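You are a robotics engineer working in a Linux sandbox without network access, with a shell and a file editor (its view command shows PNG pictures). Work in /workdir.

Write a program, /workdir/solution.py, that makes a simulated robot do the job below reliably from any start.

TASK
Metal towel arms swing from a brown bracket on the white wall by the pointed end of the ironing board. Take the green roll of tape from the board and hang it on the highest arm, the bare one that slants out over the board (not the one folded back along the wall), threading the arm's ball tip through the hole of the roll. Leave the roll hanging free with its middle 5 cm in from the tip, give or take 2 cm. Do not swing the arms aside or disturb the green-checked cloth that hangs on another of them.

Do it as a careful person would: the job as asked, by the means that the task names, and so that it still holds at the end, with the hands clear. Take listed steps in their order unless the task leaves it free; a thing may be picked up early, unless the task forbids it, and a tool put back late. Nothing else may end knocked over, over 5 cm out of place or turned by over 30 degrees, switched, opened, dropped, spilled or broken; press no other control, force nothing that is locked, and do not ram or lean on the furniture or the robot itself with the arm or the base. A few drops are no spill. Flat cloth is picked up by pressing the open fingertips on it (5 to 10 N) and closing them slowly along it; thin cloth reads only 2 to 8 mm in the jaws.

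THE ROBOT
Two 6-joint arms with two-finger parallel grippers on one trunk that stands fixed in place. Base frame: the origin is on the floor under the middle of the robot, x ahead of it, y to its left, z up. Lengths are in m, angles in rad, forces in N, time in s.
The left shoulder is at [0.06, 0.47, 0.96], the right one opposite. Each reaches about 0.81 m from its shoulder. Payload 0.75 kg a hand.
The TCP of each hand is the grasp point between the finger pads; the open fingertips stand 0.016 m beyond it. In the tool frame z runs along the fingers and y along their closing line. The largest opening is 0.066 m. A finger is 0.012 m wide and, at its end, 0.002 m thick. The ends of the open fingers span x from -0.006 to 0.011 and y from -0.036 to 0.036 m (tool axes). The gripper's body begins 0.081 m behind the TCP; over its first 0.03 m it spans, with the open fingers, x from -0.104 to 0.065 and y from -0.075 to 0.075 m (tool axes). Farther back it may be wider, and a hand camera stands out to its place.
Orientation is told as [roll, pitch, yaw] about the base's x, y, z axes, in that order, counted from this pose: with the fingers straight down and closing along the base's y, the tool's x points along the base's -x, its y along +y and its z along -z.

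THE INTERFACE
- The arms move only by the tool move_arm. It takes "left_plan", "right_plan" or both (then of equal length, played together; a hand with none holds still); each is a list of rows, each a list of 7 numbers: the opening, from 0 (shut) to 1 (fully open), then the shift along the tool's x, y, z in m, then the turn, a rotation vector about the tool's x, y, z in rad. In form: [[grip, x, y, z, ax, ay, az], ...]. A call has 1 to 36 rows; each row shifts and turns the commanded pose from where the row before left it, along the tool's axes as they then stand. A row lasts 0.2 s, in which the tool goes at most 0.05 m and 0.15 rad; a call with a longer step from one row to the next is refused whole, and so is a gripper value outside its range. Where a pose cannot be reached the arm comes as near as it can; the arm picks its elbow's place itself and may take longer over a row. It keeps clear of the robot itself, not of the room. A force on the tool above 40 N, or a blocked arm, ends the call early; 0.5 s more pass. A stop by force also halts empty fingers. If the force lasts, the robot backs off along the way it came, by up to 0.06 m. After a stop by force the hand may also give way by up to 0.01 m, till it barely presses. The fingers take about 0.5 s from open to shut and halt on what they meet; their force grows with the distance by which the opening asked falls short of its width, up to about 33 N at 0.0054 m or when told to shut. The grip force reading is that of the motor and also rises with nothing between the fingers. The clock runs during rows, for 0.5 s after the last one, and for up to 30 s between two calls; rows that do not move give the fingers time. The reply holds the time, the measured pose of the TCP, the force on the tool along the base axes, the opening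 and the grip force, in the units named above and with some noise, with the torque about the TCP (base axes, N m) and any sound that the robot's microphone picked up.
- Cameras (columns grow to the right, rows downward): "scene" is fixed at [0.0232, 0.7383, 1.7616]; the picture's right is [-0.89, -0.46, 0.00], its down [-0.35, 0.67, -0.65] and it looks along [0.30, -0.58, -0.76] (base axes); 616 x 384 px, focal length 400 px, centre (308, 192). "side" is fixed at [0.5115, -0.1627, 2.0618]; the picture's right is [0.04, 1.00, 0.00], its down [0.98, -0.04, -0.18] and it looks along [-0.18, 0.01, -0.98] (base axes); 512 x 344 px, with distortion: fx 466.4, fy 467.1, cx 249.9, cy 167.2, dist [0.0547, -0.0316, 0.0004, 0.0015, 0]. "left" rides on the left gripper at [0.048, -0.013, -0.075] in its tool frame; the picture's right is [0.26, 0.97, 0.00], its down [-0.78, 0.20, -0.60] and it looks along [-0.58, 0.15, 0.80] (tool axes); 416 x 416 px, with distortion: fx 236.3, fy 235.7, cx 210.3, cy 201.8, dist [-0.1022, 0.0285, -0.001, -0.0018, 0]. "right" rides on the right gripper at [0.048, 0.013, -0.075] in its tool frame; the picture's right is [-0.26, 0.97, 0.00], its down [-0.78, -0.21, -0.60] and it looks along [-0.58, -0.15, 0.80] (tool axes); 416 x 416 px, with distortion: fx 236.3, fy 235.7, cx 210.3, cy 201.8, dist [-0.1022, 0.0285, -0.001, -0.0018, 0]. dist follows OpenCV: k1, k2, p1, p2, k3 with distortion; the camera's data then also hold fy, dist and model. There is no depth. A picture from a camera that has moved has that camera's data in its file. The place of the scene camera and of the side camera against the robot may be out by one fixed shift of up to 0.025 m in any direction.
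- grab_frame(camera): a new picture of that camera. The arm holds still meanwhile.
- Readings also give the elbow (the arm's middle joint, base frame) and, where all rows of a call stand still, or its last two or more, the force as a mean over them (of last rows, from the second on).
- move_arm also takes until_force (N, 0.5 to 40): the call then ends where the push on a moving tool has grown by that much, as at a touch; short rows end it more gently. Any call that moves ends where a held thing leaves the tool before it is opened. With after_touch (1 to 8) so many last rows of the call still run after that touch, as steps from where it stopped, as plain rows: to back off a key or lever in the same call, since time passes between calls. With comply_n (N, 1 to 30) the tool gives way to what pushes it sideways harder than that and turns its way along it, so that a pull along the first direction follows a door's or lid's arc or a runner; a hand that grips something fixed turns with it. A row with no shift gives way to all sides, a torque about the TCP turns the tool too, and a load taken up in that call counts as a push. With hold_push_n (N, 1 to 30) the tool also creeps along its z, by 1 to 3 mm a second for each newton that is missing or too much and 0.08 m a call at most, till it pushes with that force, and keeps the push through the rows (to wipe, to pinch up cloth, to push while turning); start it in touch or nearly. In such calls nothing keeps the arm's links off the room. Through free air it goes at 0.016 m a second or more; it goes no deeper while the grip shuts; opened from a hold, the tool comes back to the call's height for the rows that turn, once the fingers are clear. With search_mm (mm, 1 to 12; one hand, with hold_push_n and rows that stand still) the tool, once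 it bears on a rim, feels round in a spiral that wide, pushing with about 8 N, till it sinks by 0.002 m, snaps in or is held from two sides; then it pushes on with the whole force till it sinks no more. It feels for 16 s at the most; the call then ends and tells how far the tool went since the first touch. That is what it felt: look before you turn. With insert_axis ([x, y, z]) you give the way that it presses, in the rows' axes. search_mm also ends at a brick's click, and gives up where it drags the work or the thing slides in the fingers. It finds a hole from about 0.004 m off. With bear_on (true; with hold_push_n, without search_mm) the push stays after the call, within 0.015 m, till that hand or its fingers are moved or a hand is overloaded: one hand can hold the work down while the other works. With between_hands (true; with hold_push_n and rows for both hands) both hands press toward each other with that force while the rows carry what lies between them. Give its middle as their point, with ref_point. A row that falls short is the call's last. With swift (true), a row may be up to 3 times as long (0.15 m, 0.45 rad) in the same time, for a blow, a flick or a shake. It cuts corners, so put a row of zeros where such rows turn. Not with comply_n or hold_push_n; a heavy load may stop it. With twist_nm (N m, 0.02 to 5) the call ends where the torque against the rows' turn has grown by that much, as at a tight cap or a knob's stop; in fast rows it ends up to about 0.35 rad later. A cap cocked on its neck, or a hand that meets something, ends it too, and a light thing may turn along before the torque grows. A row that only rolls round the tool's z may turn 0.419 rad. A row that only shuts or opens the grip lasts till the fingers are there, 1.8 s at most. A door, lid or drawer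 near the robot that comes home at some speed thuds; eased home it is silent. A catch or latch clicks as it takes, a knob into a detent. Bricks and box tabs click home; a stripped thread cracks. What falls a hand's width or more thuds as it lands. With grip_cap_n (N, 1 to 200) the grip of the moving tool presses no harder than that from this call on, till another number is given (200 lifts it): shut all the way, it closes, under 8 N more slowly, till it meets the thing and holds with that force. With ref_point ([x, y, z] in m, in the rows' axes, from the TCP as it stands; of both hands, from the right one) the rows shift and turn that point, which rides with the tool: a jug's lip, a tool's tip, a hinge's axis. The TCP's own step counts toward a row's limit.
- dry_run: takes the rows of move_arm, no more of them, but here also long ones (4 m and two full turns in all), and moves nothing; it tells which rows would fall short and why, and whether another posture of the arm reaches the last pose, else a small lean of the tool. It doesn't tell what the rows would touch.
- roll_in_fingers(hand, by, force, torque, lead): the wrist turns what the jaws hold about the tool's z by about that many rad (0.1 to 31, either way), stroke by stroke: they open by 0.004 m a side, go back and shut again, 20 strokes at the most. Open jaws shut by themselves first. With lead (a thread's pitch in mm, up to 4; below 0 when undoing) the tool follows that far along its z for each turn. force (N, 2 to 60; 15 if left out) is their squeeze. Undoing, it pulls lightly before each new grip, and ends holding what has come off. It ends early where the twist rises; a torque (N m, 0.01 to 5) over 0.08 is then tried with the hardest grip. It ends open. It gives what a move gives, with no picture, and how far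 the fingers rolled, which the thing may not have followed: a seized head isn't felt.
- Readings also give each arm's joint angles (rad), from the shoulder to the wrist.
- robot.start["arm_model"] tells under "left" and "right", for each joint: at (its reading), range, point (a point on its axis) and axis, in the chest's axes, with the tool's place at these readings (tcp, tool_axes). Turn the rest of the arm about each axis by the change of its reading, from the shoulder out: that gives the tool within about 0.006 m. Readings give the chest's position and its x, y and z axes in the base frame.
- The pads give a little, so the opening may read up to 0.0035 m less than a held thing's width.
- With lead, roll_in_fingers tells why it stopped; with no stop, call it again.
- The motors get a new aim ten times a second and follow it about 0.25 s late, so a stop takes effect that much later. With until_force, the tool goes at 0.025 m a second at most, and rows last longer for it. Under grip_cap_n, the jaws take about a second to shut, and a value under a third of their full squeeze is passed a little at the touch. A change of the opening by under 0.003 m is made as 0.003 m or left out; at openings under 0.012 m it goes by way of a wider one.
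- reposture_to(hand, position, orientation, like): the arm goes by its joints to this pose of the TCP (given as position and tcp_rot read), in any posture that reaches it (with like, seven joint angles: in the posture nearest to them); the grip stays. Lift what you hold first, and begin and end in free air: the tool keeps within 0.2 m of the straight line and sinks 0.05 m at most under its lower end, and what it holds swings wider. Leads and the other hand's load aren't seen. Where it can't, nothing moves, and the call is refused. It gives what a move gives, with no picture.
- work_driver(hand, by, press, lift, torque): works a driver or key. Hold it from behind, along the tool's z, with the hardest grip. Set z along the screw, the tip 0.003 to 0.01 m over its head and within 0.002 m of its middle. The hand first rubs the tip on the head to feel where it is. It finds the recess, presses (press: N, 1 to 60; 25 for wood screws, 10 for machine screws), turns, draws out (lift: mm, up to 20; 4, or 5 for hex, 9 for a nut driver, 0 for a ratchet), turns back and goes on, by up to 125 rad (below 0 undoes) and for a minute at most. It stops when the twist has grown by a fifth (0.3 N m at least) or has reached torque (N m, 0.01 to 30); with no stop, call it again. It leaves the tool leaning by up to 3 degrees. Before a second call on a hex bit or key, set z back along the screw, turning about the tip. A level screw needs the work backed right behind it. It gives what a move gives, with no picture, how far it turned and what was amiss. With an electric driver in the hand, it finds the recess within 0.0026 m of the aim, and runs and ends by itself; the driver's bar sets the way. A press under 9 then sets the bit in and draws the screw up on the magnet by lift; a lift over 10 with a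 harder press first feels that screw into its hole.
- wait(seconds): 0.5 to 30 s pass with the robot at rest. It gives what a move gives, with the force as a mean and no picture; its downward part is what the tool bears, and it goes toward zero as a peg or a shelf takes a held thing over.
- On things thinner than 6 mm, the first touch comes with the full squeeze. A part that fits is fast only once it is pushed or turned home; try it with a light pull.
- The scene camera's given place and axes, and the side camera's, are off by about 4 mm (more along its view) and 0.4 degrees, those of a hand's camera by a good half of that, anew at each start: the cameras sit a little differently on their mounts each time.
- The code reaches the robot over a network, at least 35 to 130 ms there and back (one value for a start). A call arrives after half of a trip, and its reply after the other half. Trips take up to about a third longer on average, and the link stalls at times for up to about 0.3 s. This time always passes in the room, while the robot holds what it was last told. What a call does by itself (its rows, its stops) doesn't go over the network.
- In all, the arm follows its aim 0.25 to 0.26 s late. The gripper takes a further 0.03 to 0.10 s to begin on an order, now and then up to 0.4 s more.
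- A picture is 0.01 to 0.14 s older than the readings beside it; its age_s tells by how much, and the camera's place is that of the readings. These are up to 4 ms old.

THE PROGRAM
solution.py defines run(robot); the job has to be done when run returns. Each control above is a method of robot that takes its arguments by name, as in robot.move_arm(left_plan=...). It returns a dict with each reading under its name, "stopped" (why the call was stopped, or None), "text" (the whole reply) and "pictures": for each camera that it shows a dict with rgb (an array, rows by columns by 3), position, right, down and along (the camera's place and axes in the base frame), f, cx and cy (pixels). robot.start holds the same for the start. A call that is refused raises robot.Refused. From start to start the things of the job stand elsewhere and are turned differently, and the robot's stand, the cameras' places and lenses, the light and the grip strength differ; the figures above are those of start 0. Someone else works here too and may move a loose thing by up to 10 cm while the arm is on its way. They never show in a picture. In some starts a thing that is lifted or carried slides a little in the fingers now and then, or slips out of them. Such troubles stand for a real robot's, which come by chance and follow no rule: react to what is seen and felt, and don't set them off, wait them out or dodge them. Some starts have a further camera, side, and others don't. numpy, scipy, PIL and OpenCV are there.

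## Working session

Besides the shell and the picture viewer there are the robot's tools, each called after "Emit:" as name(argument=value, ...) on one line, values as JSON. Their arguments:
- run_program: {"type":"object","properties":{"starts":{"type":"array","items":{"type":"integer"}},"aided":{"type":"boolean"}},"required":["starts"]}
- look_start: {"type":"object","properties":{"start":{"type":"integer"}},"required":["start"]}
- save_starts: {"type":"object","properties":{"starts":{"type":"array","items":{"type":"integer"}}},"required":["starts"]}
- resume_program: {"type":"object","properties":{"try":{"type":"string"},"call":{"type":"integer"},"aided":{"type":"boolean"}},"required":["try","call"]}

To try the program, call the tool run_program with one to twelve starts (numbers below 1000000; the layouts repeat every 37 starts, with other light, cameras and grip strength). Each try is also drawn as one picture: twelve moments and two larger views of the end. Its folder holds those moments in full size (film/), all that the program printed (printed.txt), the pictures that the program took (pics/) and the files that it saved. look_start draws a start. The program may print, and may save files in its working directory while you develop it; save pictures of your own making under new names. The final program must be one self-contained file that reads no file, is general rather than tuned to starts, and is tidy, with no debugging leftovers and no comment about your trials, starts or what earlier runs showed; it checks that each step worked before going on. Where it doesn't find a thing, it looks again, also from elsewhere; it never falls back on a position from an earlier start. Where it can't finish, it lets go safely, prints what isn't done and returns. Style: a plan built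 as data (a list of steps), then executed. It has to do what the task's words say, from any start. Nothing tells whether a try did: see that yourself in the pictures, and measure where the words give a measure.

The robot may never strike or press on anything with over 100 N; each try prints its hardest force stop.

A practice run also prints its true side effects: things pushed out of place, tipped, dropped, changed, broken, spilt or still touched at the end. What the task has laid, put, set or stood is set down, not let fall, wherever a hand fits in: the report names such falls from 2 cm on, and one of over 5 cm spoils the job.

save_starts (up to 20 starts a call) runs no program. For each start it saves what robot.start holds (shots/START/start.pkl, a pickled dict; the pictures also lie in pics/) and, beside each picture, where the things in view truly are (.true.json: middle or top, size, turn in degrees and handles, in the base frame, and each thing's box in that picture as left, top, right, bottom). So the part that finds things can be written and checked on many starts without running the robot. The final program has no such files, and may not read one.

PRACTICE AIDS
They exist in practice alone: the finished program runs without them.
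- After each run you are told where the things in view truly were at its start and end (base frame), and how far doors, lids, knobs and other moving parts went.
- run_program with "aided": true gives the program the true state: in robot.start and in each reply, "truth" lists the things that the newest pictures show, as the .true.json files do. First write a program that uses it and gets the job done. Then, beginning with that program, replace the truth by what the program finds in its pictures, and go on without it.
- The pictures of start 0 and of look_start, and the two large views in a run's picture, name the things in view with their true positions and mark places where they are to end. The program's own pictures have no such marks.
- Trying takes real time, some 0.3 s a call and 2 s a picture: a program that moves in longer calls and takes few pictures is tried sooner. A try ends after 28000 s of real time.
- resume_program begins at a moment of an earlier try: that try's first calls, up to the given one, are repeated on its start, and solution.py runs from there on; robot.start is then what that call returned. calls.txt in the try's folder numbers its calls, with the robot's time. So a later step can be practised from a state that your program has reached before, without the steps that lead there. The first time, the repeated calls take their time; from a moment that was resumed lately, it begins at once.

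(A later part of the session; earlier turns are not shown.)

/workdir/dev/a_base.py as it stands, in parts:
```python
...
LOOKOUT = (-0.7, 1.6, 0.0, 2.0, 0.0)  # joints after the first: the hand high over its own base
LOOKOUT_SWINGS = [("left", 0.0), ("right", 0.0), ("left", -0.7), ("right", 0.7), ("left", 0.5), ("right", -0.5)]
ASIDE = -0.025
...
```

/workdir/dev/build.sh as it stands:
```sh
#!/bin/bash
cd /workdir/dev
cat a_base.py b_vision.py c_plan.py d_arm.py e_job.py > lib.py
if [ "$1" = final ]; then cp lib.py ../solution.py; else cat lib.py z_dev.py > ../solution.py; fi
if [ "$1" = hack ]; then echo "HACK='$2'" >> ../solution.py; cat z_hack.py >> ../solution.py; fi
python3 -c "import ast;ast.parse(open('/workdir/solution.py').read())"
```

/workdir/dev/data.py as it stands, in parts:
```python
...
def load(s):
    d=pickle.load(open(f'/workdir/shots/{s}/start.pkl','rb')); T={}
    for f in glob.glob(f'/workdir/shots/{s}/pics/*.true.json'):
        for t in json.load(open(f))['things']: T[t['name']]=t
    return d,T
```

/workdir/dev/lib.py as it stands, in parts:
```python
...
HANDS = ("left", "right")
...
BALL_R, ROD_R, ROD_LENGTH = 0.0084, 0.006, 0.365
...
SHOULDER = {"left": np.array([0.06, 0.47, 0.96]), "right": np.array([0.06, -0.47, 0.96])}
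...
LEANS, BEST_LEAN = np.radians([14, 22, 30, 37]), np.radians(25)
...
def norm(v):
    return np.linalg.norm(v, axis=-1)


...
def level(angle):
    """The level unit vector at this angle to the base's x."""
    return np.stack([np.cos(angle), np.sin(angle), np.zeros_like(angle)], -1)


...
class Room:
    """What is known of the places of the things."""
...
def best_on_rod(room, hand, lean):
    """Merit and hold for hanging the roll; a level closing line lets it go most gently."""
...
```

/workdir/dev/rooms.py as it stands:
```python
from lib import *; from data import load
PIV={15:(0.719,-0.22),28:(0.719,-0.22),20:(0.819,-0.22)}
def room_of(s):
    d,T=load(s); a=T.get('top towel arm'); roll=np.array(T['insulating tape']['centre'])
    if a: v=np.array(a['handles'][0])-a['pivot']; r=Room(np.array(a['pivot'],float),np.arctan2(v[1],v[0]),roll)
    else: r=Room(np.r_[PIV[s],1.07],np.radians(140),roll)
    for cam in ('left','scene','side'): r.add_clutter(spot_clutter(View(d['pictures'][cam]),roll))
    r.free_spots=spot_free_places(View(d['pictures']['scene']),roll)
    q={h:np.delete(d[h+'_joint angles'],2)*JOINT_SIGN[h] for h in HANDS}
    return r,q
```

```bash
cd /workdir/dev; grep room ../runs/011_start118/trace.txt | head -7 | cut -c1-120; grep -n 'pic left' ../runs/011_start118/trace.txt | head -7 | tr '\n' ' '; cat > t_grid.py <<'E'
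from rooms import *
from collections import Counter
C=Counter()
for s in range(37):
    d,T=load(s); a=T.get('top towel arm')
    if a: v=np.array(a['handles'][0])-a['pivot']; C[(a['pivot'][0],a['pivot'][1],round(np.degrees(np.arctan2(v[1],v[0]))))]+=1
print(sorted(C.items()))
print('roll reach',sorted(round(float(norm((np.array(load(s)[1]['insulating tape']['centre'])-SHOULDER['left'])[:2])),2) for s in range(37))[-8:])
for hd in (95,140,185):
    print('heading',hd,'(rows ball x, cols ball y -0.35..0.25) left/right merit')
    for bx in np.arange(0.25,0.71,0.05):
        line='%.2f '%bx
        for by in np.arange(-0.35,0.26,0.05):
            r=Room(np.r_[bx,by,1.07]-ROD_LENGTH*level(np.radians(hd)),np.radians(hd))
            m=[max(best_on_rod(r,h,l)[0] for l in LEANS) for h in HANDS]
            line+=' '+''.join('-' if x==-np.inf else str(int(np.clip(x*4,0,9))) for x in m)
        print(line)
E
python3 t_grid.py
```

```text
  room False [526.8 223.6 888.5] []
  room False False []
  room False False []
  room False [535.9 218.  888.5] [array([467. , 374.6])]
  room False [536.4 218.9 888.5] [array([466.9, 373.8])]
  room False [503.9 189.  888.5] [array([466.9, 373.8])]
  room False False [array([466.9, 373.8])]
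5:   #3 pic left 16:   #9 pic left 25:   #15 pic left 34:   #20 pic left 43:   #25 pic left 52:   #30 pic left 61:   #35 pic left [((0.424, -0.381, 95), 1), ((0.565, -0.452, 95), 1), ((0.565, -0.381, 95), 1), ((0.669, -0.47, 140), 1), ((0.669, -0.37, 140), 2), ((0.669, -0.32, 140), 3), ((0.669, -0.27, 140), 13), ((0.719, -0.32, 140), 2), ((0.719, -0.27, 140), 5), ((0.719, -0.22, 140), 2), ((0.769, -0.37, 140), 2), ((0.819, -0.22, 140), 1)]
roll reach [0.55, 0.55, 0.57, 0.59, 0.64, 0.66, 0.67, 0.67]
heading 95 (rows ball x, cols ball y -0.35..0.25) left/right merit
0.25  -6 -- 0- 7- 8- 9- 9- 9- 9- 9- 9- 9- 9-
0.30  -6 -6 0- 6- 8- 9- 9- 9- 9- 9- 9- 9- 9-
0.35  -7 -6 -5 5- 7- 9- 9- 9- 9- 9- 9- 9- 9-
0.40  -7 -6 -5 0- 7- 8- 9- 9- 9- 9- 9- 9- 9-
0.45  -8 -6 -5 -- 4- 8- 8- 9- 9- 9- 9- 9- 9-
0.50  -7 -7 -1 -- 0- 6- 8- 8- 9- 9- 9- 9- 9-
0.55  -7 -5 -- -- -- 0- 7- 8- 8- 8- 9- 9- 9-
0.60  -5 -- -- -- -- -- 2- 7- 8- 8- 8- 8- 8-
0.65  -0 -- -- -- -- -- -- 1- 6- 8- 8- 8- 8-
0.70  -- -- -- -- -- -- -- -- 0- 5- 7- 8- 8-
heading 140 (rows ball x, cols ball y -0.35..0.25) left/right merit
0.25  -8 -8 28 88 88 97 97 92 9- 9- 9- 9- 8-
0.30  -8 -8 08 78 88 98 97 94 9- 9- 9- 9- 8-
0.35  -9 -9 -9 59 89 98 98 95 9- 9- 9- 9- 8-
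0.40  -9 -9 -9 09 79 88 98 95 9- 9- 9- 9- 9-
0.45  -9 -9 -9 -9 48 78 88 84 9- 9- 9- 9- 9-
0.50  -9 -9 -9 -9 08 48 88 81 8- 9- 9- 9- 9-
0.55  -9 -9 -9 -9 -8 08 67 80 8- 8- 9- 9- 9-
0.60  -9 -9 -8 -8 -8 -8 05 6- 8- 8- 8- 9- 9-
0.65  -8 -8 -8 -8 -8 -7 -0 0- 5- 7- 8- 8- 8-
0.70  -8 -8 -8 -8 -6 -1 -- -- -- 1- 5- 7- 8-
heading 185 (rows ball x, cols ball y -0.35..0.25) left/right merit
0.25  -6 -8 -9 -9 79 89 89 99 99 98 98 97 90
0.30  -8 -9 -9 39 89 89 89 99 99 98 98 97 90
0.35  -9 -9 -9 39 89 89 89 99 98 98 98 95 9-
0.40  -9 -9 -9 09 79 89 89 99 98 98 97 91 9-
0.45  -9 -9 -9 -9 59 89 89 89 98 98 96 9- 9-
0.50  -9 -9 -9 -9 09 79 89 88 88 97 90 9- 9-
0.55  -9 -9 -9 -9 -9 29 78 88 87 92 9- 9- 9-
0.60  -9 -9 -9 -9 -9 -8 38 77 82 8- 9- 9- 9-
0.65  -8 -8 -8 -8 -8 -8 -6 10 6- 8- 8- 8- 9-
0.70  -8 -8 -8 -7 -7 -3 -- -- 0- 3- 7- 8- 8-
```

```bash
cd /workdir/dev; python3 - <<'E'
s=open('a_base.py').read()
s=s.replace('''LOOKOUT_SWINGS = [("left", 0.0), ("right", 0.0), ("left", -0.7), ("right", 0.7), ("left", 0.5), ("right", -0.5)]''','''LOOKOUT_SWINGS = [("left", 0.0), ("right", 0.0), ("left", -0.6), ("right", 0.6),
                  ("left", -1.1), ("right", 1.1), ("left", 0.5), ("right", -0.5)]''')
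open('a_base.py','w').write(s)
E
./build.sh
```

```text
(no output)
```

Emit:
run_program(starts=[148,159,162,166,151,155,185,196,199,203,206,208])

```text
start 148: the program ran to its end; ended at 94 s after 58 calls; force stops 0; side effects: none; picture: runs/012_start148/film.png
truly, at the start (base frame, m): insulating tape middle [0.576, 0.059, 0.889], turned 89.0 degrees; pot cloth middle [0.506, -0.484, 0.952], its own corners [[0.589, -0.403, 0.864], [0.413, -0.532, 0.85], [0.42, -0.562, 0.873], [0.601, -0.428, 0.857]], 14% lying open; top towel arm middle [0.544, -0.265, 1.07], turned to 42.0 degrees (shut 0.0, open 122.0); second towel arm middle [0.525, -0.447, 1.01], turned to 110.0 degrees (shut 0.0, open 122.0); third towel arm middle [0.535, -0.464, 1.04], turned to 117.0 degrees (shut 0.0, open 122.0); lowest towel arm middle [0.641, -0.21, 0.98], turned to 2.0 degrees (shut 0.0, open 122.0); tray cloth middle [0.546, 0.449, 0.88], its own corners [[0.401, 0.627, 0.88], [0.4, 0.285, 0.88], [0.682, 0.276, 0.88], [0.683, 0.618, 0.88]], 100% lying open; pendant lamp switch middle [0.682, -0.358, 1.245], turned to 50.0 degrees (shut 50.0, open 0.0); wall lamp switch middle [0.682, -0.406, 1.245], turned to 50.0 degrees (shut 50.0, open 0.0)
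truly, at the end (base frame, m): insulating tape middle [0.425, -0.163, 1.058], turned 50.0 degrees; pot cloth middle [0.506, -0.484, 0.952], its own corners [[0.589, -0.403, 0.864], [0.413, -0.532, 0.85], [0.42, -0.562, 0.873], [0.601, -0.428, 0.857]], 14% lying open; top towel arm middle [0.544, -0.265, 1.07], turned to 41.9 degrees (shut 0.0, open 122.0); second towel arm middle [0.525, -0.447, 1.01], turned to 110.0 degrees (shut 0.0, open 122.0); block battery middle [0.446, 0.23, 0.904], turned -90.0 degrees; third towel arm middle [0.535, -0.464, 1.04], turned to 117.0 degrees (shut 0.0, open 122.0); lowest towel arm middle [0.641, -0.21, 0.98], turned to 2.0 degrees (shut 0.0, open 122.0)
truly, parts that move: top towel arm turns from 0 (shut) to 122 (open) degrees: 42 at the start, 41.9 to 42 on the way, 41.9 at the end; second towel arm turns from 0 (shut) to 122 (open) degrees: 110 at the start, 110 to 110 on the way, 110 at the end; third towel arm turns from 0 (shut) to 122 (open) degrees: 117 at the start, 117 to 117 on the way, 117 at the end; lowest towel arm turns from 0 (shut) to 122 (open) degrees: 2 at the start, 2 to 2 on the way, 2 at the end; pendant lamp switch turns from 50 (shut) to 0 (open) degrees: 50 at the start, 50 to 50 on the way, 50 at the end; wall lamp switch turns from 50 (shut) to 0 (open) degrees: 50 at the start, 50 to 50 on the way, 50 at the end; table lamp switch turns from 50 (shut) to 0 (open) degrees: 50 at the start, 50 to 50 on the way, 50 at the end
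The roll hangs 0.055 m in from the tip.

start 159: the program ran to its end; ended at 132 s after 82 calls; force stops 0; side effects: none; picture: runs/012_start159/film.png
truly, at the start (base frame, m): insulating tape middle [0.66, 0.181, 0.889], turned 133.0 degrees; pot cloth middle [0.556, -0.434, 0.952], its own corners [[0.639, -0.353, 0.864], [0.463, -0.482, 0.85], [0.47, -0.512, 0.873], [0.651, -0.378, 0.857]], 14% lying open; block battery middle [0.475, 0.28, 0.904], turned -90.0 degrees; top towel arm middle [0.594, -0.215, 1.07], turned to 42.0 degrees (shut 0.0, open 122.0); second towel arm middle [0.575, -0.397, 1.01], turned to 110.0 degrees (shut 0.0, open 122.0); third towel arm middle [0.585, -0.414, 1.04], turned to 117.0 degrees (shut 0.0, open 122.0)
truly, at the end (base frame, m): insulating tape middle [0.475, -0.114, 1.059], turned 51.0 degrees; pot cloth middle [0.556, -0.434, 0.952], its own corners [[0.639, -0.353, 0.864], [0.463, -0.482, 0.85], [0.47, -0.512, 0.873], [0.651, -0.378, 0.857]], 14% lying open; top towel arm middle [0.594, -0.215, 1.07], turned to 42.0 degrees (shut 0.0, open 122.0); block battery middle [0.475, 0.28, 0.904], turned -90.0 degrees; lowest towel arm middle [0.691, -0.16, 0.98], turned to 2.0 degrees (shut 0.0, open 122.0); second towel arm middle [0.575, -0.397, 1.01], turned to 110.0 degrees (shut 0.0, open 122.0); third towel arm middle [0.585, -0.414, 1.04], turned to 117.0 degrees (shut 0.0, open 122.0)
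truly, parts that move: top towel arm turns from 0 (shut) to 122 (open) degrees: 42 at the start, 42 to 42 on the way, 42 at the end; second towel arm turns from 0 (shut) to 122 (open) degrees: 110 at the start, 110 to 110 on the way, 110 at the end; third towel arm turns from 0 (shut) to 122 (open) degrees: 117 at the start, 117 to 117 on the way, 117 at the end; lowest towel arm turns from 0 (shut) to 122 (open) degrees: 2 at the start, 2 to 2 on the way, 2 at the end; pendant lamp switch turns from 50 (shut) to 0 (open) degrees: 50 at the start, 50 to 50 on the way, 50 at the end; wall lamp switch turns from 50 (shut) to 0 (open) degrees: 50 at the start, 50 to 50 on the way, 50 at the end; table lamp switch turns from 50 (shut) to 0 (open) degrees: 50 at the start, 50 to 50 on the way, 50 at the end
Could not pick up the roll: move_arm was stopped: stopped in row 10 (left hand): the held thing left the tool; the commanded pose is now the measured one.
The roll hangs 0.055 m in from the tip.

start 162: the program ran to its end; ended at 76 s after 52 calls; force stops 0; side effects: none; picture: runs/012_start162/film.png
truly, at the start (base frame, m): insulating tape middle [0.686, 0.228, 0.889], turned -61.0 degrees; pot cloth middle [0.369, -0.347, 0.952], its own corners [[0.486, -0.348, 0.864], [0.269, -0.315, 0.85], [0.253, -0.341, 0.873], [0.476, -0.374, 0.857]], 14% lying open; third towel arm middle [0.404, -0.353, 1.04], turned to 117.0 degrees (shut 0.0, open 122.0); pantry lamp switch middle [0.481, -0.484, 1.255], turned to 0.0 degrees (shut 50.0, open 0.0); second towel arm middle [0.409, -0.333, 1.01], turned to 110.0 degrees (shut 0.0, open 122.0); table lamp switch middle [0.515, -0.45, 1.245], turned to 50.0 degrees (shut 50.0, open 0.0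); wall lamp switch middle [0.549, -0.416, 1.245], turned to 50.0 degrees (shut 50.0, open 0.0); pendant lamp switch middle [0.583, -0.382, 1.245], turned to 50.0 degrees (shut 50.0, open 0.0); ceiling fan dial middle [0.51, -0.411, 1.43], turned to 0.0 degrees (shut 0.0, open 120.0); top towel arm middle [0.551, -0.219, 1.07], turned to 42.0 degrees (shut 0.0, open 122.0)
truly, at the end (base frame, m): insulating tape middle [0.537, -0.063, 1.059], turned 6.0 degrees; pot cloth middle [0.369, -0.347, 0.952], its own corners [[0.486, -0.348, 0.864], [0.269, -0.315, 0.85], [0.253, -0.341, 0.873], [0.476, -0.374, 0.857]], 14% lying open; third towel arm middle [0.404, -0.353, 1.04], turned to 117.0 degrees (shut 0.0, open 122.0); pantry lamp switch middle [0.481, -0.484, 1.255], turned to 0.0 degrees (shut 50.0, open 0.0); second towel arm middle [0.409, -0.333, 1.01], turned to 110.0 degrees (shut 0.0, open 122.0); table lamp switch middle [0.515, -0.45, 1.245], turned to 50.0 degrees (shut 50.0, open 0.0); wall lamp switch middle [0.549, -0.416, 1.245], turned to 50.0 degrees (shut 50.0, open 0.0); pendant lamp switch middle [0.583, -0.382, 1.245], turned to 50.0 degrees (shut 50.0, open 0.0); top towel arm middle [0.551, -0.219, 1.07], turned to 42.0 degrees (shut 0.0, open 122.0); block battery middle [0.657, 0.375, 0.904], turned -135.0 degrees; ceiling fan dial middle [0.51, -0.411, 1.43], turned to 0.0 degrees (shut 0.0, open 120.0); lowest towel arm middle [0.658, -0.248, 0.98], turned to 2.0 degrees (shut 0.0, open 122.0); ironing board middle [0.777, 0.355, 0.439], turned -135.0 degrees
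truly, parts that move: third towel arm turns from 0 (shut) to 122 (open) degrees: 117 at the start, 117 to 117 on the way, 117 at the end; pantry lamp switch turns from 50 (shut) to 0 (open) degrees: 0 at the start, 0 to 0 on the way, 0 at the end; second towel arm turns from 0 (shut) to 122 (open) degrees: 110 at the start, 110 to 110 on the way, 110 at the end; table lamp switch turns from 50 (shut) to 0 (open) degrees: 50 at the start, 50 to 50 on the way, 50 at the end; wall lamp switch turns from 50 (shut) to 0 (open) degrees: 50 at the start, 50 to 50 on the way, 50 at the end; pendant lamp switch turns from 50 (shut) to 0 (open) degrees: 50 at the start, 50 to 50 on the way, 50 at the end; ceiling fan dial turns from 0 (shut) to 120 (open) degrees: 0 at the start, 0 to 0 on the way, 0 at the end; top towel arm turns from 0 (shut) to 122 (open) degrees: 42 at the start, 42 to 42 on the way, 42 at the end
The roll hangs 0.055 m in from the tip.

start 166: the program ran to its end; ended at 102 s after 54 calls; force stops 0; side effects: none; picture: runs/012_start166/film.png
truly, at the start (base frame, m): insulating tape middle [0.64, 0.206, 0.889], turned -89.0 degrees; pot cloth middle [0.369, -0.417, 0.952], its own corners [[0.486, -0.418, 0.864], [0.269, -0.386, 0.85], [0.253, -0.412, 0.873], [0.476, -0.444, 0.857]], 14% lying open; top towel arm middle [0.551, -0.289, 1.07], turned to 42.0 degrees (shut 0.0, open 122.0); second towel arm middle [0.409, -0.404, 1.01], turned to 110.0 degrees (shut 0.0, open 122.0); third towel arm middle [0.404, -0.424, 1.04], turned to 117.0 degrees (shut 0.0, open 122.0)
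truly, at the end (base frame, m): insulating tape middle [0.536, -0.134, 1.058], turned -175.0 degrees; pot cloth middle [0.369, -0.417, 0.952], its own corners [[0.486, -0.418, 0.864], [0.269, -0.386, 0.85], [0.253, -0.412, 0.873], [0.476, -0.444, 0.857]], 14% lying open; block battery middle [0.641, 0.321, 0.904], turned -135.0 degrees; top towel arm middle [0.551, -0.289, 1.07], turned to 42.0 degrees (shut 0.0, open 122.0); second towel arm middle [0.409, -0.404, 1.01], turned to 110.0 degrees (shut 0.0, open 122.0); third towel arm middle [0.404, -0.424, 1.04], turned to 117.0 degrees (shut 0.0, open 122.0); lowest towel arm middle [0.658, -0.318, 0.98], turned to 2.0 degrees (shut 0.0, open 122.0); ironing board middle [0.761, 0.3, 0.439], turned -135.0 degrees
truly, parts that move: top towel arm turns from 0 (shut) to 122 (open) degrees: 42 at the start, 42 to 42 on the way, 42 at the end; second towel arm turns from 0 (shut) to 122 (open) degrees: 110 at the start, 110 to 110 on the way, 110 at the end; third towel arm turns from 0 (shut) to 122 (open) degrees: 117 at the start, 117 to 117 on the way, 117 at the end; lowest towel arm turns from 0 (shut) to 122 (open) degrees: 2 at the start, 2 to 2 on the way, 2 at the end; pendant lamp switch turns from 50 (shut) to 0 (open) degrees: 50 at the start, 50 to 50 on the way, 50 at the end; wall lamp switch turns from 50 (shut) to 0 (open) degrees: 50 at the start, 50 to 50 on the way, 50 at the end; table lamp switch turns from 50 (shut) to 0 (open) degrees: 50 at the start, 50 to 50 on the way, 50 at the end
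The roll hangs 0.056 m in from the tip.

start 151: the program ran to its end; ended at 136 s after 84 calls; force stops 0; side effects: none; picture: runs/012_start151/film.png
truly, at the start (base frame, m): insulating tape middle [0.428, 0.193, 0.889], turned -139.0 degrees; pot cloth middle [0.506, -0.584, 0.952], its own corners [[0.589, -0.502, 0.864], [0.413, -0.632, 0.85], [0.42, -0.662, 0.873], [0.601, -0.527, 0.857]], 14% lying open; tray cloth middle [0.45, 0.54, 0.88], its own corners [[0.305, 0.718, 0.88], [0.304, 0.376, 0.88], [0.586, 0.368, 0.88], [0.587, 0.709, 0.88]], 100% lying open; block battery middle [0.35, 0.321, 0.904], turned -90.0 degrees; top towel arm middle [0.544, -0.365, 1.07], turned to 42.0 degrees (shut 0.0, open 122.0); ironing board middle [0.45, 0.391, 0.439], turned -90.0 degrees; lowest towel arm middle [0.641, -0.309, 0.98], turned to 2.0 degrees (shut 0.0, open 122.0); second towel arm middle [0.525, -0.547, 1.01], turned to 110.0 degrees (shut 0.0, open 122.0); third towel arm middle [0.535, -0.563, 1.04], turned to 117.0 degrees (shut 0.0, open 122.0)
truly, at the end (base frame, m): insulating tape middle [0.422, -0.263, 1.058], turned -131.0 degrees; pot cloth middle [0.506, -0.584, 0.952], its own corners [[0.589, -0.502, 0.864], [0.413, -0.632, 0.85], [0.42, -0.662, 0.873], [0.601, -0.527, 0.857]], 14% lying open; block battery middle [0.35, 0.321, 0.904], turned -90.0 degrees; top towel arm middle [0.544, -0.365, 1.07], turned to 41.9 degrees (shut 0.0, open 122.0); ironing board middle [0.45, 0.391, 0.439], turned -90.0 degrees; lowest towel arm middle [0.641, -0.309, 0.98], turned to 2.0 degrees (shut 0.0, open 122.0); tray cloth middle [0.45, 0.54, 0.88], its own corners [[0.305, 0.718, 0.88], [0.304, 0.376, 0.88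], [0.586, 0.368, 0.88], [0.587, 0.709, 0.88]], 100% lying open
truly, parts that move: top towel arm turns from 0 (shut) to 122 (open) degrees: 42 at the start, 41.9 to 42 on the way, 41.9 at the end; lowest towel arm turns from 0 (shut) to 122 (open) degrees: 2 at the start, 2 to 2 on the way, 2 at the end; second towel arm turns from 0 (shut) to 122 (open) degrees: 110 at the start, 110 to 110 on the way, 110 at the end; third towel arm turns from 0 (shut) to 122 (open) degrees: 117 at the start, 117 to 117 on the way, 117 at the end; pendant lamp switch turns from 50 (shut) to 0 (open) degrees: 50 at the start, 50 to 50 on the way, 50 at the end; wall lamp switch turns from 50 (shut) to 0 (open) degrees: 50 at the start, 50 to 50 on the way, 50 at the end; table lamp switch turns from 50 (shut) to 0 (open) degrees: 50 at the start, 50 to 50 on the way, 50 at the end
Could not pick up the roll: the roll has moved.
The roll hangs 0.054 m in from the tip.

start 155: the program ran to its end; ended at 73 s after 49 calls; force stops 0; side effects: none; picture: runs/012_start155/film.png
truly, at the start (base frame, m): insulating tape middle [0.556, 0.243, 0.889], turned 64.0 degrees; pot cloth middle [0.228, -0.342, 0.953], its own corners [[0.34, -0.325, 0.85], [0.134, -0.316, 0.837], [0.108, -0.341, 0.881], [0.335, -0.37, 0.877]], 15% lying open; block battery middle [0.491, 0.4, 0.904], turned -135.0 degrees; second towel arm middle [0.268, -0.334, 1.01], turned to 110.1 degrees (shut 0.0, open 122.0); third towel arm middle [0.263, -0.352, 1.04], turned to 116.9 degrees (shut 0.0, open 122.0); top towel arm middle [0.409, -0.219, 1.07], turned to 42.0 degrees (shut 0.0, open 122.0); lowest towel arm middle [0.517, -0.248, 0.98], turned to 2.0 degrees (shut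 0.0, open 122.0)
truly, at the end (base frame, m): insulating tape middle [0.396, -0.06, 1.059], turned -175.0 degrees; pot cloth middle [0.228, -0.342, 0.953], its own corners [[0.34, -0.325, 0.85], [0.134, -0.316, 0.837], [0.108, -0.341, 0.881], [0.335, -0.37, 0.877]], 15% lying open; top towel arm middle [0.409, -0.219, 1.07], turned to 42.0 degrees (shut 0.0, open 122.0); block battery middle [0.491, 0.4, 0.904], turned -135.0 degrees; second towel arm middle [0.268, -0.334, 1.01], turned to 110.1 degrees (shut 0.0, open 122.0); third towel arm middle [0.263, -0.352, 1.04], turned to 116.9 degrees (shut 0.0, open 122.0); lowest towel arm middle [0.517, -0.248, 0.98], turned to 2.0 degrees (shut 0.0, open 122.0); ironing board middle [0.611, 0.379, 0.439], turned -135.0 degrees
truly, parts that move: second towel arm turns from 0 (shut) to 122 (open) degrees: 110.1 at the start, 110.1 to 110.1 on the way, 110.1 at the end; third towel arm turns from 0 (shut) to 122 (open) degrees: 116.9 at the start, 116.9 to 116.9 on the way, 116.9 at the end; top towel arm turns from 0 (shut) to 122 (open) degrees: 42 at the start, 42 to 42 on the way, 42 at the end; lowest towel arm turns from 0 (shut) to 122 (open) degrees: 2 at the start, 2 to 2 on the way, 2 at the end; pendant lamp switch turns from 50 (shut) to 0 (open) degrees: 50 at the start, 50 to 50 on the way, 50 at the end; wall lamp switch turns from 50 (shut) to 0 (open) degrees: 50 at the start, 50 to 50 on the way, 50 at the end; table lamp switch turns from 50 (shut) to 0 (open) degrees: 50 at the start, 50 to 50 on the way, 50 at the end
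The roll hangs 0.055 m in from the tip.

start 185: the program ran to its end; ended at 97 s after 56 calls; force stops 0; side effects: none; picture: runs/012_start185/film.png
truly, at the start (base frame, m): insulating tape middle [0.576, 0.059, 0.889], turned 89.0 degrees; pot cloth middle [0.506, -0.484, 0.952], its own corners [[0.589, -0.402, 0.864], [0.413, -0.532, 0.85], [0.42, -0.562, 0.873], [0.601, -0.427, 0.857]], 14% lying open; top towel arm middle [0.544, -0.265, 1.07], turned to 42.0 degrees (shut 0.0, open 122.0); tray cloth middle [0.546, 0.449, 0.88], its own corners [[0.401, 0.627, 0.88], [0.4, 0.285, 0.88], [0.682, 0.277, 0.88], [0.683, 0.618, 0.88]], 100% lying open; block battery middle [0.446, 0.23, 0.904], turned -90.0 degrees; second towel arm middle [0.525, -0.447, 1.01], turned to 110.0 degrees (shut 0.0, open 122.0); third towel arm middle [0.535, -0.463, 1.04], turned to 117.0 degrees (shut 0.0, open 122.0); lowest towel arm middle [0.641, -0.209, 0.98], turned to 2.0 degrees (shut 0.0, open 122.0); ironing board middle [0.546, 0.3, 0.439], turned -90.0 degrees; pendant lamp switch middle [0.682, -0.358, 1.245], turned to 50.0 degrees (shut 50.0, open 0.0)
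truly, at the end (base frame, m): insulating tape middle [0.422, -0.162, 1.059], turned -135.0 degrees; pot cloth middle [0.506, -0.484, 0.952], its own corners [[0.589, -0.402, 0.864], [0.413, -0.532, 0.85], [0.42, -0.562, 0.873], [0.601, -0.427, 0.857]], 14% lying open; top towel arm middle [0.544, -0.265, 1.07], turned to 42.0 degrees (shut 0.0, open 122.0); second towel arm middle [0.525, -0.447, 1.01], turned to 110.0 degrees (shut 0.0, open 122.0); third towel arm middle [0.535, -0.463, 1.04], turned to 117.0 degrees (shut 0.0, open 122.0); block battery middle [0.446, 0.23, 0.904], turned -90.0 degrees; lowest towel arm middle [0.641, -0.209, 0.98], turned to 2.0 degrees (shut 0.0, open 122.0)
truly, parts that move: top towel arm turns from 0 (shut) to 122 (open) degrees: 42 at the start, 42 to 42 on the way, 42 at the end; second towel arm turns from 0 (shut) to 122 (open) degrees: 110 at the start, 110 to 110 on the way, 110 at the end; third towel arm turns from 0 (shut) to 122 (open) degrees: 117 at the start, 117 to 117 on the way, 117 at the end; lowest towel arm turns from 0 (shut) to 122 (open) degrees: 2 at the start, 2 to 2 on the way, 2 at the end; pendant lamp switch turns from 50 (shut) to 0 (open) degrees: 50 at the start, 50 to 50 on the way, 50 at the end; wall lamp switch turns from 50 (shut) to 0 (open) degrees: 50 at the start, 50 to 50 on the way, 50 at the end; table lamp switch turns from 50 (shut) to 0 (open) degrees: 50 at the start, 50 to 50 on the way, 50 at the end
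The roll hangs 0.052 m in from the tip.

start 196: the program ran to its end; ended at 91 s after 52 calls; force stops 0; side effects: none; picture: runs/012_start196/film.png
truly, at the start (base frame, m): insulating tape middle [0.66, 0.181, 0.889], turned 133.0 degrees; pot cloth middle [0.556, -0.434, 0.952], its own corners [[0.639, -0.353, 0.864], [0.463, -0.482, 0.85], [0.47, -0.512, 0.873], [0.651, -0.378, 0.857]], 14% lying open; top towel arm middle [0.594, -0.215, 1.07], turned to 42.0 degrees (shut 0.0, open 122.0); second towel arm middle [0.575, -0.397, 1.01], turned to 110.0 degrees (shut 0.0, open 122.0); tray cloth middle [0.575, 0.499, 0.88], its own corners [[0.43, 0.677, 0.88], [0.429, 0.335, 0.88], [0.711, 0.326, 0.88], [0.712, 0.668, 0.88]], 100% lying open; third towel arm middle [0.585, -0.414, 1.04], turned to 117.0 degrees (shut 0.0, open 122.0)
truly, at the end (base frame, m): insulating tape middle [0.475, -0.115, 1.059], turned 50.0 degrees; pot cloth middle [0.556, -0.434, 0.952], its own corners [[0.639, -0.353, 0.864], [0.463, -0.482, 0.85], [0.47, -0.512, 0.873], [0.651, -0.378, 0.857]], 14% lying open; top towel arm middle [0.594, -0.215, 1.07], turned to 42.0 degrees (shut 0.0, open 122.0); block battery middle [0.475, 0.28, 0.904], turned -90.0 degrees; lowest towel arm middle [0.691, -0.16, 0.98], turned to 2.0 degrees (shut 0.0, open 122.0); second towel arm middle [0.575, -0.397, 1.01], turned to 110.0 degrees (shut 0.0, open 122.0); third towel arm middle [0.585, -0.414, 1.04], turned to 117.0 degrees (shut 0.0, open 122.0)
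truly, parts that move: top towel arm turns from 0 (shut) to 122 (open) degrees: 42 at the start, 42 to 42 on the way, 42 at the end; second towel arm turns from 0 (shut) to 122 (open) degrees: 110 at the start, 110 to 110 on the way, 110 at the end; third towel arm turns from 0 (shut) to 122 (open) degrees: 117 at the start, 117 to 117 on the way, 117 at the end; lowest towel arm turns from 0 (shut) to 122 (open) degrees: 2 at the start, 2 to 2 on the way, 2 at the end; pendant lamp switch turns from 50 (shut) to 0 (open) degrees: 50 at the start, 50 to 50 on the way, 50 at the end; wall lamp switch turns from 50 (shut) to 0 (open) degrees: 50 at the start, 50 to 50 on the way, 50 at the end; table lamp switch turns from 50 (shut) to 0 (open) degrees: 50 at the start, 50 to 50 on the way, 50 at the end
The roll hangs 0.055 m in from the tip.

start 199: the program ran to its end; ended at 77 s after 49 calls; force stops 0; side effects: none; picture: runs/012_start199/film.png
truly, at the start (base frame, m): insulating tape middle [0.686, 0.228, 0.889], turned -61.0 degrees; pot cloth middle [0.37, -0.342, 0.953], its own corners [[0.482, -0.326, 0.85], [0.276, -0.316, 0.837], [0.249, -0.342, 0.881], [0.477, -0.371, 0.877]], 15% lying open; second towel arm middle [0.409, -0.334, 1.01], turned to 110.1 degrees (shut 0.0, open 122.0); third towel arm middle [0.405, -0.352, 1.04], turned to 116.9 degrees (shut 0.0, open 122.0); top towel arm middle [0.551, -0.219, 1.07], turned to 42.0 degrees (shut 0.0, open 122.0); pendant lamp switch middle [0.583, -0.382, 1.245], turned to 50.0 degrees (shut 50.0, open 0.0); wall lamp switch middle [0.549, -0.416, 1.245], turned to 50.0 degrees (shut 50.0, open 0.0); lowest towel arm middle [0.658, -0.248, 0.98], turned to 2.0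 degrees (shut 0.0, open 122.0)
truly, at the end (base frame, m): insulating tape middle [0.537, -0.063, 1.059], turned 7.0 degrees; pot cloth middle [0.37, -0.342, 0.953], its own corners [[0.482, -0.326, 0.85], [0.276, -0.316, 0.837], [0.249, -0.342, 0.881], [0.477, -0.371, 0.877]], 15% lying open; third towel arm middle [0.405, -0.352, 1.04], turned to 116.9 degrees (shut 0.0, open 122.0); second towel arm middle [0.409, -0.334, 1.01], turned to 110.1 degrees (shut 0.0, open 122.0); top towel arm middle [0.551, -0.219, 1.07], turned to 42.0 degrees (shut 0.0, open 122.0); block battery middle [0.657, 0.375, 0.904], turned -135.0 degrees; pantry lamp switch middle [0.481, -0.484, 1.255], turned to 0.0 degrees (shut 50.0, open 0.0); wall lamp switch middle [0.549, -0.416, 1.245], turned to 50.0 degrees (shut 50.0, open 0.0); lowest towel arm middle [0.658, -0.248, 0.98], turned to 2.0 degrees (shut 0.0, open 122.0); pendant lamp switch middle [0.583, -0.382, 1.245], turned to 50.0 degrees (shut 50.0, open 0.0); ironing board middle [0.777, 0.355, 0.439], turned -135.0 degrees
truly, parts that move: second towel arm turns from 0 (shut) to 122 (open) degrees: 110.1 at the start, 110.1 to 110.1 on the way, 110.1 at the end; third towel arm turns from 0 (shut) to 122 (open) degrees: 116.9 at the start, 116.9 to 116.9 on the way, 116.9 at the end; top towel arm turns from 0 (shut) to 122 (open) degrees: 42 at the start, 42 to 42 on the way, 42 at the end; pendant lamp switch turns from 50 (shut) to 0 (open) degrees: 50 at the start, 50 to 50 on the way, 50 at the end; wall lamp switch turns from 50 (shut) to 0 (open) degrees: 50 at the start, 50 to 50 on the way, 50 at the end; lowest towel arm turns from 0 (shut) to 122 (open) degrees: 2 at the start, 2 to 2 on the way, 2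 at the end; pantry lamp switch turns from 50 (shut) to 0 (open) degrees: 0 at the start, 0 to 0 on the way, 0 at the end; table lamp switch turns from 50 (shut) to 0 (open) degrees: 50 at the start, 50 to 50 on the way, 50 at the end
The roll hangs 0.056 m in from the tip.

start 203: the program ran to its end; ended at 97 s after 52 calls; force stops 0; side effects: none; picture: runs/012_start203/film.png
truly, at the start (base frame, m): insulating tape middle [0.64, 0.206, 0.889], turned -89.0 degrees; pot cloth middle [0.37, -0.413, 0.953], its own corners [[0.482, -0.397, 0.85], [0.276, -0.387, 0.837], [0.25, -0.413, 0.881], [0.477, -0.441, 0.877]], 15% lying open; top towel arm middle [0.551, -0.289, 1.07], turned to 42.0 degrees (shut 0.0, open 122.0); second towel arm middle [0.409, -0.404, 1.01], turned to 110.1 degrees (shut 0.0, open 122.0); third towel arm middle [0.405, -0.423, 1.04], turned to 116.9 degrees (shut 0.0, open 122.0)
truly, at the end (base frame, m): insulating tape middle [0.536, -0.134, 1.058], turned -175.0 degrees; pot cloth middle [0.37, -0.413, 0.953], its own corners [[0.482, -0.397, 0.85], [0.276, -0.387, 0.837], [0.25, -0.413, 0.881], [0.477, -0.441, 0.877]], 15% lying open; block battery middle [0.641, 0.321, 0.904], turned -135.0 degrees; top towel arm middle [0.551, -0.289, 1.07], turned to 42.0 degrees (shut 0.0, open 122.0); second towel arm middle [0.409, -0.404, 1.01], turned to 110.1 degrees (shut 0.0, open 122.0); third towel arm middle [0.405, -0.423, 1.04], turned to 116.9 degrees (shut 0.0, open 122.0); lowest towel arm middle [0.659, -0.318, 0.98], turned to 2.0 degrees (shut 0.0, open 122.0); ironing board middle [0.761, 0.3, 0.439], turned -135.0 degrees
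truly, parts that move: top towel arm turns from 0 (shut) to 122 (open) degrees: 42 at the start, 42 to 42 on the way, 42 at the end; second towel arm turns from 0 (shut) to 122 (open) degrees: 110.1 at the start, 110.1 to 110.1 on the way, 110.1 at the end; third towel arm turns from 0 (shut) to 122 (open) degrees: 116.9 at the start, 116.9 to 116.9 on the way, 116.9 at the end; lowest towel arm turns from 0 (shut) to 122 (open) degrees: 2 at the start, 2 to 2 on the way, 2 at the end
The roll hangs 0.057 m in from the tip.

start 206: the program ran to its end; ended at 79 s after 54 calls; force stops 0; side effects: none; picture: runs/012_start206/film.png
truly, at the start (base frame, m): insulating tape middle [0.371, 0.099, 0.889], turned -90.0 degrees; pot cloth middle [0.606, -0.484, 0.952], its own corners [[0.689, -0.403, 0.864], [0.513, -0.532, 0.85], [0.52, -0.562, 0.873], [0.701, -0.428, 0.857]], 14% lying open; block battery middle [0.364, 0.23, 0.904], turned -90.0 degrees; top towel arm middle [0.644, -0.265, 1.07], turned to 42.0 degrees (shut 0.0, open 122.0); second towel arm middle [0.625, -0.447, 1.01], turned to 110.0 degrees (shut 0.0, open 122.0); ironing board middle [0.464, 0.3, 0.439], turned -90.0 degrees; third towel arm middle [0.635, -0.464, 1.04], turned to 117.0 degrees (shut 0.0, open 122.0)
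truly, at the end (base frame, m): insulating tape middle [0.523, -0.164, 1.058], turned -131.0 degrees; pot cloth middle [0.606, -0.484, 0.952], its own corners [[0.689, -0.403, 0.864], [0.513, -0.532, 0.85], [0.52, -0.562, 0.873], [0.701, -0.428, 0.857]], 14% lying open; block battery middle [0.364, 0.23, 0.904], turned -90.0 degrees; top towel arm middle [0.644, -0.265, 1.07], turned to 42.0 degrees (shut 0.0, open 122.0); lowest towel arm middle [0.741, -0.21, 0.98], turned to 2.0 degrees (shut 0.0, open 122.0); tray cloth middle [0.464, 0.449, 0.88], its own corners [[0.319, 0.627, 0.88], [0.318, 0.285, 0.88], [0.6, 0.277, 0.88], [0.601, 0.618, 0.88]], 100% lying open; ironing board middle [0.464, 0.3, 0.439], turned -90.0 degrees
truly, parts that move: top towel arm turns from 0 (shut) to 122 (open) degrees: 42 at the start, 42 to 42 on the way, 42 at the end; second towel arm turns from 0 (shut) to 122 (open) degrees: 110 at the start, 110 to 110 on the way, 110 at the end; third towel arm turns from 0 (shut) to 122 (open) degrees: 117 at the start, 117 to 117 on the way, 117 at the end; lowest towel arm turns from 0 (shut) to 122 (open) degrees: 2 at the start, 2 to 2 on the way, 2 at the end; pendant lamp switch turns from 50 (shut) to 0 (open) degrees: 50 at the start, 50 to 50 on the way, 50 at the end; wall lamp switch turns from 50 (shut) to 0 (open) degrees: 50 at the start, 50 to 50 on the way, 50 at the end; table lamp switch turns from 50 (shut) to 0 (open) degrees: 50 at the start, 50 to 50 on the way, 50 at the end
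The roll hangs 0.055 m in from the tip.

start 208: the program ran to its end; ended at 152 s after 96 calls; force stops 0; side effects: none; picture: runs/012_start208/film.png
truly, at the start (base frame, m): insulating tape middle [0.511, 0.171, 0.889], turned 135.0 degrees; pot cloth middle [0.606, -0.484, 0.952], its own corners [[0.689, -0.403, 0.864], [0.513, -0.532, 0.85], [0.52, -0.562, 0.873], [0.701, -0.428, 0.857]], 14% lying open; block battery middle [0.391, 0.23, 0.904], turned -90.0 degrees; top towel arm middle [0.644, -0.265, 1.07], turned to 42.0 degrees (shut 0.0, open 122.0); ironing board middle [0.491, 0.3, 0.439], turned -90.0 degrees
truly, at the end (base frame, m): insulating tape middle [0.522, -0.164, 1.058], turned 51.0 degrees; pot cloth middle [0.606, -0.484, 0.952], its own corners [[0.689, -0.403, 0.864], [0.513, -0.532, 0.85], [0.52, -0.562, 0.873], [0.701, -0.428, 0.857]], 14% lying open; block battery middle [0.391, 0.23, 0.904], turned -90.0 degrees; top towel arm middle [0.644, -0.265, 1.07], turned to 42.0 degrees (shut 0.0, open 122.0); lowest towel arm middle [0.741, -0.21, 0.98], turned to 2.0 degrees (shut 0.0, open 122.0); ironing board middle [0.491, 0.3, 0.439], turned -90.0 degrees; tray cloth middle [0.491, 0.449, 0.88], its own corners [[0.346, 0.627, 0.88], [0.345, 0.285, 0.88], [0.627, 0.276, 0.88], [0.628, 0.618, 0.88]], 100% lying open
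truly, parts that move: top towel arm turns from 0 (shut) to 122 (open) degrees: 42 at the start, 42 to 42 on the way, 42 at the end; lowest towel arm turns from 0 (shut) to 122 (open) degrees: 2 at the start, 2 to 2 on the way, 2 at the end; second towel arm turns from 0 (shut) to 122 (open) degrees: 110 at the start, 110 to 110 on the way, 110 at the end; third towel arm turns from 0 (shut) to 122 (open) degrees: 117 at the start, 117 to 117 on the way, 117 at the end; pendant lamp switch turns from 50 (shut) to 0 (open) degrees: 50 at the start, 50 to 50 on the way, 50 at the end; wall lamp switch turns from 50 (shut) to 0 (open) degrees: 50 at the start, 50 to 50 on the way, 50 at the end; table lamp switch turns from 50 (shut) to 0 (open) degrees: 50 at the start, 50 to 50 on the way, 50 at the end
Could not pick up the roll: move_arm was stopped: stopped in row 8 (right hand): the held thing left the tool; the commanded pose is now the measured one.
The roll hangs 0.055 m in from the tip.
```

View /workdir/runs/012_start208/film.png

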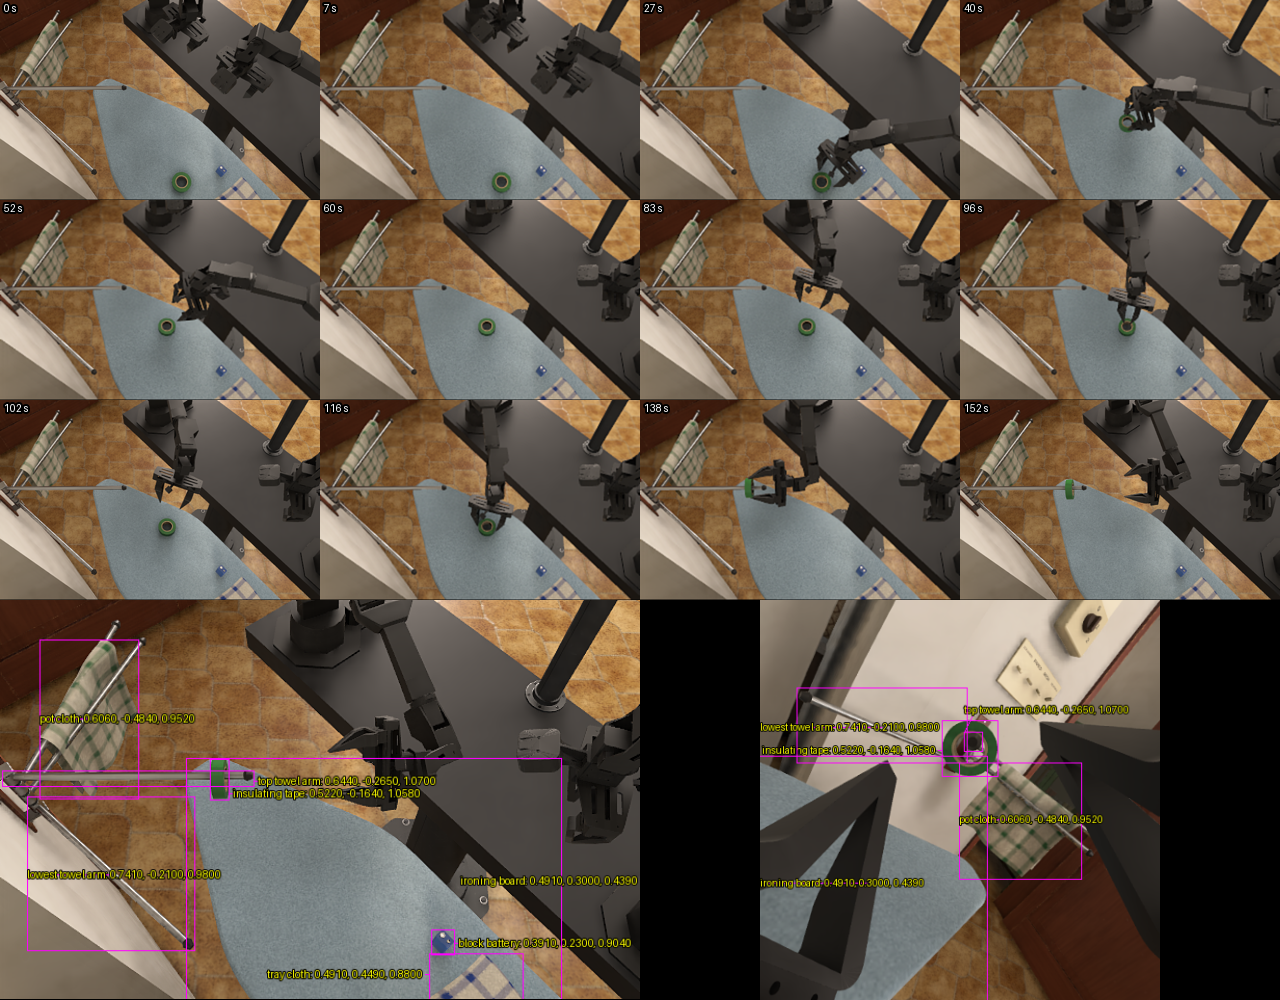

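```bash
cd /workdir/dev; cat > audit.py <<'E'
import sys,glob,pickle,re,numpy as np
for d in sorted(sum([glob.glob('/workdir/runs/%s*'%a) for a in sys.argv[1:]],[])):
    try: T=open(d+'/trace.txt').read().split('\n')
    except OSError: continue
    step=None; balls={}; seq=[]
    for l in T:
        if l.startswith('STEP'):
            step=l.split()[1]
            if step in('pick','lay_down','offer'): seq.append(step[0]+':'+l.split()[3][0]+l.split()[5])
        if l.startswith('    ball'): balls[step]=balls.get(step,'')+('-' if 'None' in l else '+')
    F=[int(m) for l in T for m in re.findall(r' F(\d+)$',l)]
    fin=[l.strip()[8:] for l in T if l.startswith('    fingers')]
    print(d[14:],'Fmax',max(F),' '.join(seq),'| ball',' '.join(balls.values()),'| rollNone',sum('roll None' in l for l in T),'fingNone',sum('None' in f for f in fin))
E
python3 audit.py 008 012
```

```text
008_start102 Fmax 18 p:l30 o:l30 | ball ++++ ++ + | rollNone 0 fingNone 0
008_start104 Fmax 21 p:l22 o:l22 | ball ++++ ++ + | rollNone 0 fingNone 0
008_start105 Fmax 22 p:l22 o:l22 | ball ++++ ++ + | rollNone 0 fingNone 0
008_start106 Fmax 20 p:l22 o:l22 | ball ++++ ++ + | rollNone 0 fingNone 0
008_start108 Fmax 23 p:l22 o:l22 | ball ++++ ++ + | rollNone 0 fingNone 0
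008_start110 Fmax 26 p:l14 o:l14 | ball ++++ ++ + | rollNone 0 fingNone 0
008_start112 Fmax 20 p:l22 p:l22 o:l22 | ball ++++ ++ + | rollNone 1 fingNone 0
008_start113 Fmax 23 p:l22 o:l22 | ball ++++ ++ + | rollNone 0 fingNone 1
008_start115 Fmax 20 p:l22 p:l22 o:l22 | ball ++++ ++ + | rollNone 1 fingNone 0
008_start116 Fmax 21 p:l22 o:l22 | ball ++++ ++ + | rollNone 0 fingNone 0
012_start148 Fmax 27 p:l37 o:l37 | ball ++++ ++ + | rollNone 0 fingNone 0
012_start151 Fmax 23 p:l30 p:l22 l:l22 p:r30 o:r30 | ball ++++ ++ + | rollNone 1 fingNone 0
012_start155 Fmax 20 p:l22 o:l22 | ball ++++ ++ + | rollNone 0 fingNone 0
012_start159 Fmax 31 p:l37 p:l37 o:l37 | ball ++++ ++ + | rollNone 0 fingNone 0
012_start162 Fmax 30 p:l37 o:l37 | ball ++++ ++ + | rollNone 0 fingNone 1
012_start166 Fmax 31 p:l30 o:l30 | ball ++++ ++ + | rollNone 0 fingNone 0
012_start185 Fmax 26 p:l37 o:l37 | ball ++++ ++ + | rollNone 0 fingNone 0
012_start196 Fmax 29 p:l37 o:l37 | ball ++++ ++ + | rollNone 0 fingNone 1
012_start199 Fmax 30 p:l37 o:l37 | ball ++++ ++ + | rollNone 0 fingNone 0
012_start203 Fmax 32 p:l30 o:l30 | ball ++++ ++ + | rollNone 0 fingNone 0
012_start206 Fmax 27 p:r30 o:r30 | ball ++++ ++ + | rollNone 0 fingNone 0
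012_start208 Fmax 26 p:l22 l:l22 p:r22 p:r22 o:r22 | ball ++++ ++ + | rollNone 0 fingNone 0
```

```bash
cd /workdir/dev; python3 - <<'E'
import glob,re,numpy as np
for d in sorted(glob.glob('/workdir/runs/0*')):
    try: T=open(d+'/trace.txt').read().split('\n')
    except OSError: continue
    for i,l in enumerate(T):
        if 'SETBACK the roll has moved' in l:
            num=lambda s:np.array([float(x) for x in re.findall(r'-?\d+\.?\d*',s)])
            a=num([x for x in T[:i] if x.startswith('    fix')][-1])[:2]
            b=[x for x in T[i:] if x.startswith('    fix')]
            st=[x for x in T[i:] if x.startswith('  room')][0]
            b=num(st.split('))')[-1] if '))' in st else st)[:2]
            S=np.array([60,470]); print(d[14:],a,b,'move',np.round(b-a),'reach %.0f -> %.0f'%(np.linalg.norm(a-S),np.linalg.norm(b-S)),'from base %.0f -> %.0f'%(np.linalg.norm(a),np.linalg.norm(b)))
E
```

```text
006_start21 [370.5  92.3] [324.5  18.3] move [-46. -74.] reach 489 -> 523 from base 382 -> 325
006_start3 [338.6  81.6] [380.1 140.6] move [42. 59.] reach 478 -> 459 from base 348 -> 405
008_start112 [525.8 279.2] [442.2 323.5] move [-84.  44.] reach 503 -> 409 from base 595 -> 548
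008_start115 [526.9 411.4] [470.8 339.4] move [-56. -72.] reach 471 -> 431 from base 668 -> 580
009_start110 [507.4 248.7] [449.8 231.2] move [-58. -18.] reach 499 -> 457 from base 565 -> 506
010_start113 [358.4 111. ] [350.5 186.7] move [-8. 76.] reach 467 -> 406 from base 375 -> 397
011_start105 [433.  212.4] [451.8 260.9] move [19. 48.] reach 453 -> 444 from base 482 -> 522
012_start151 [427.9 198. ] [466.  246.4] move [38. 48.] reach 458 -> 464 from base 471 -> 527
```

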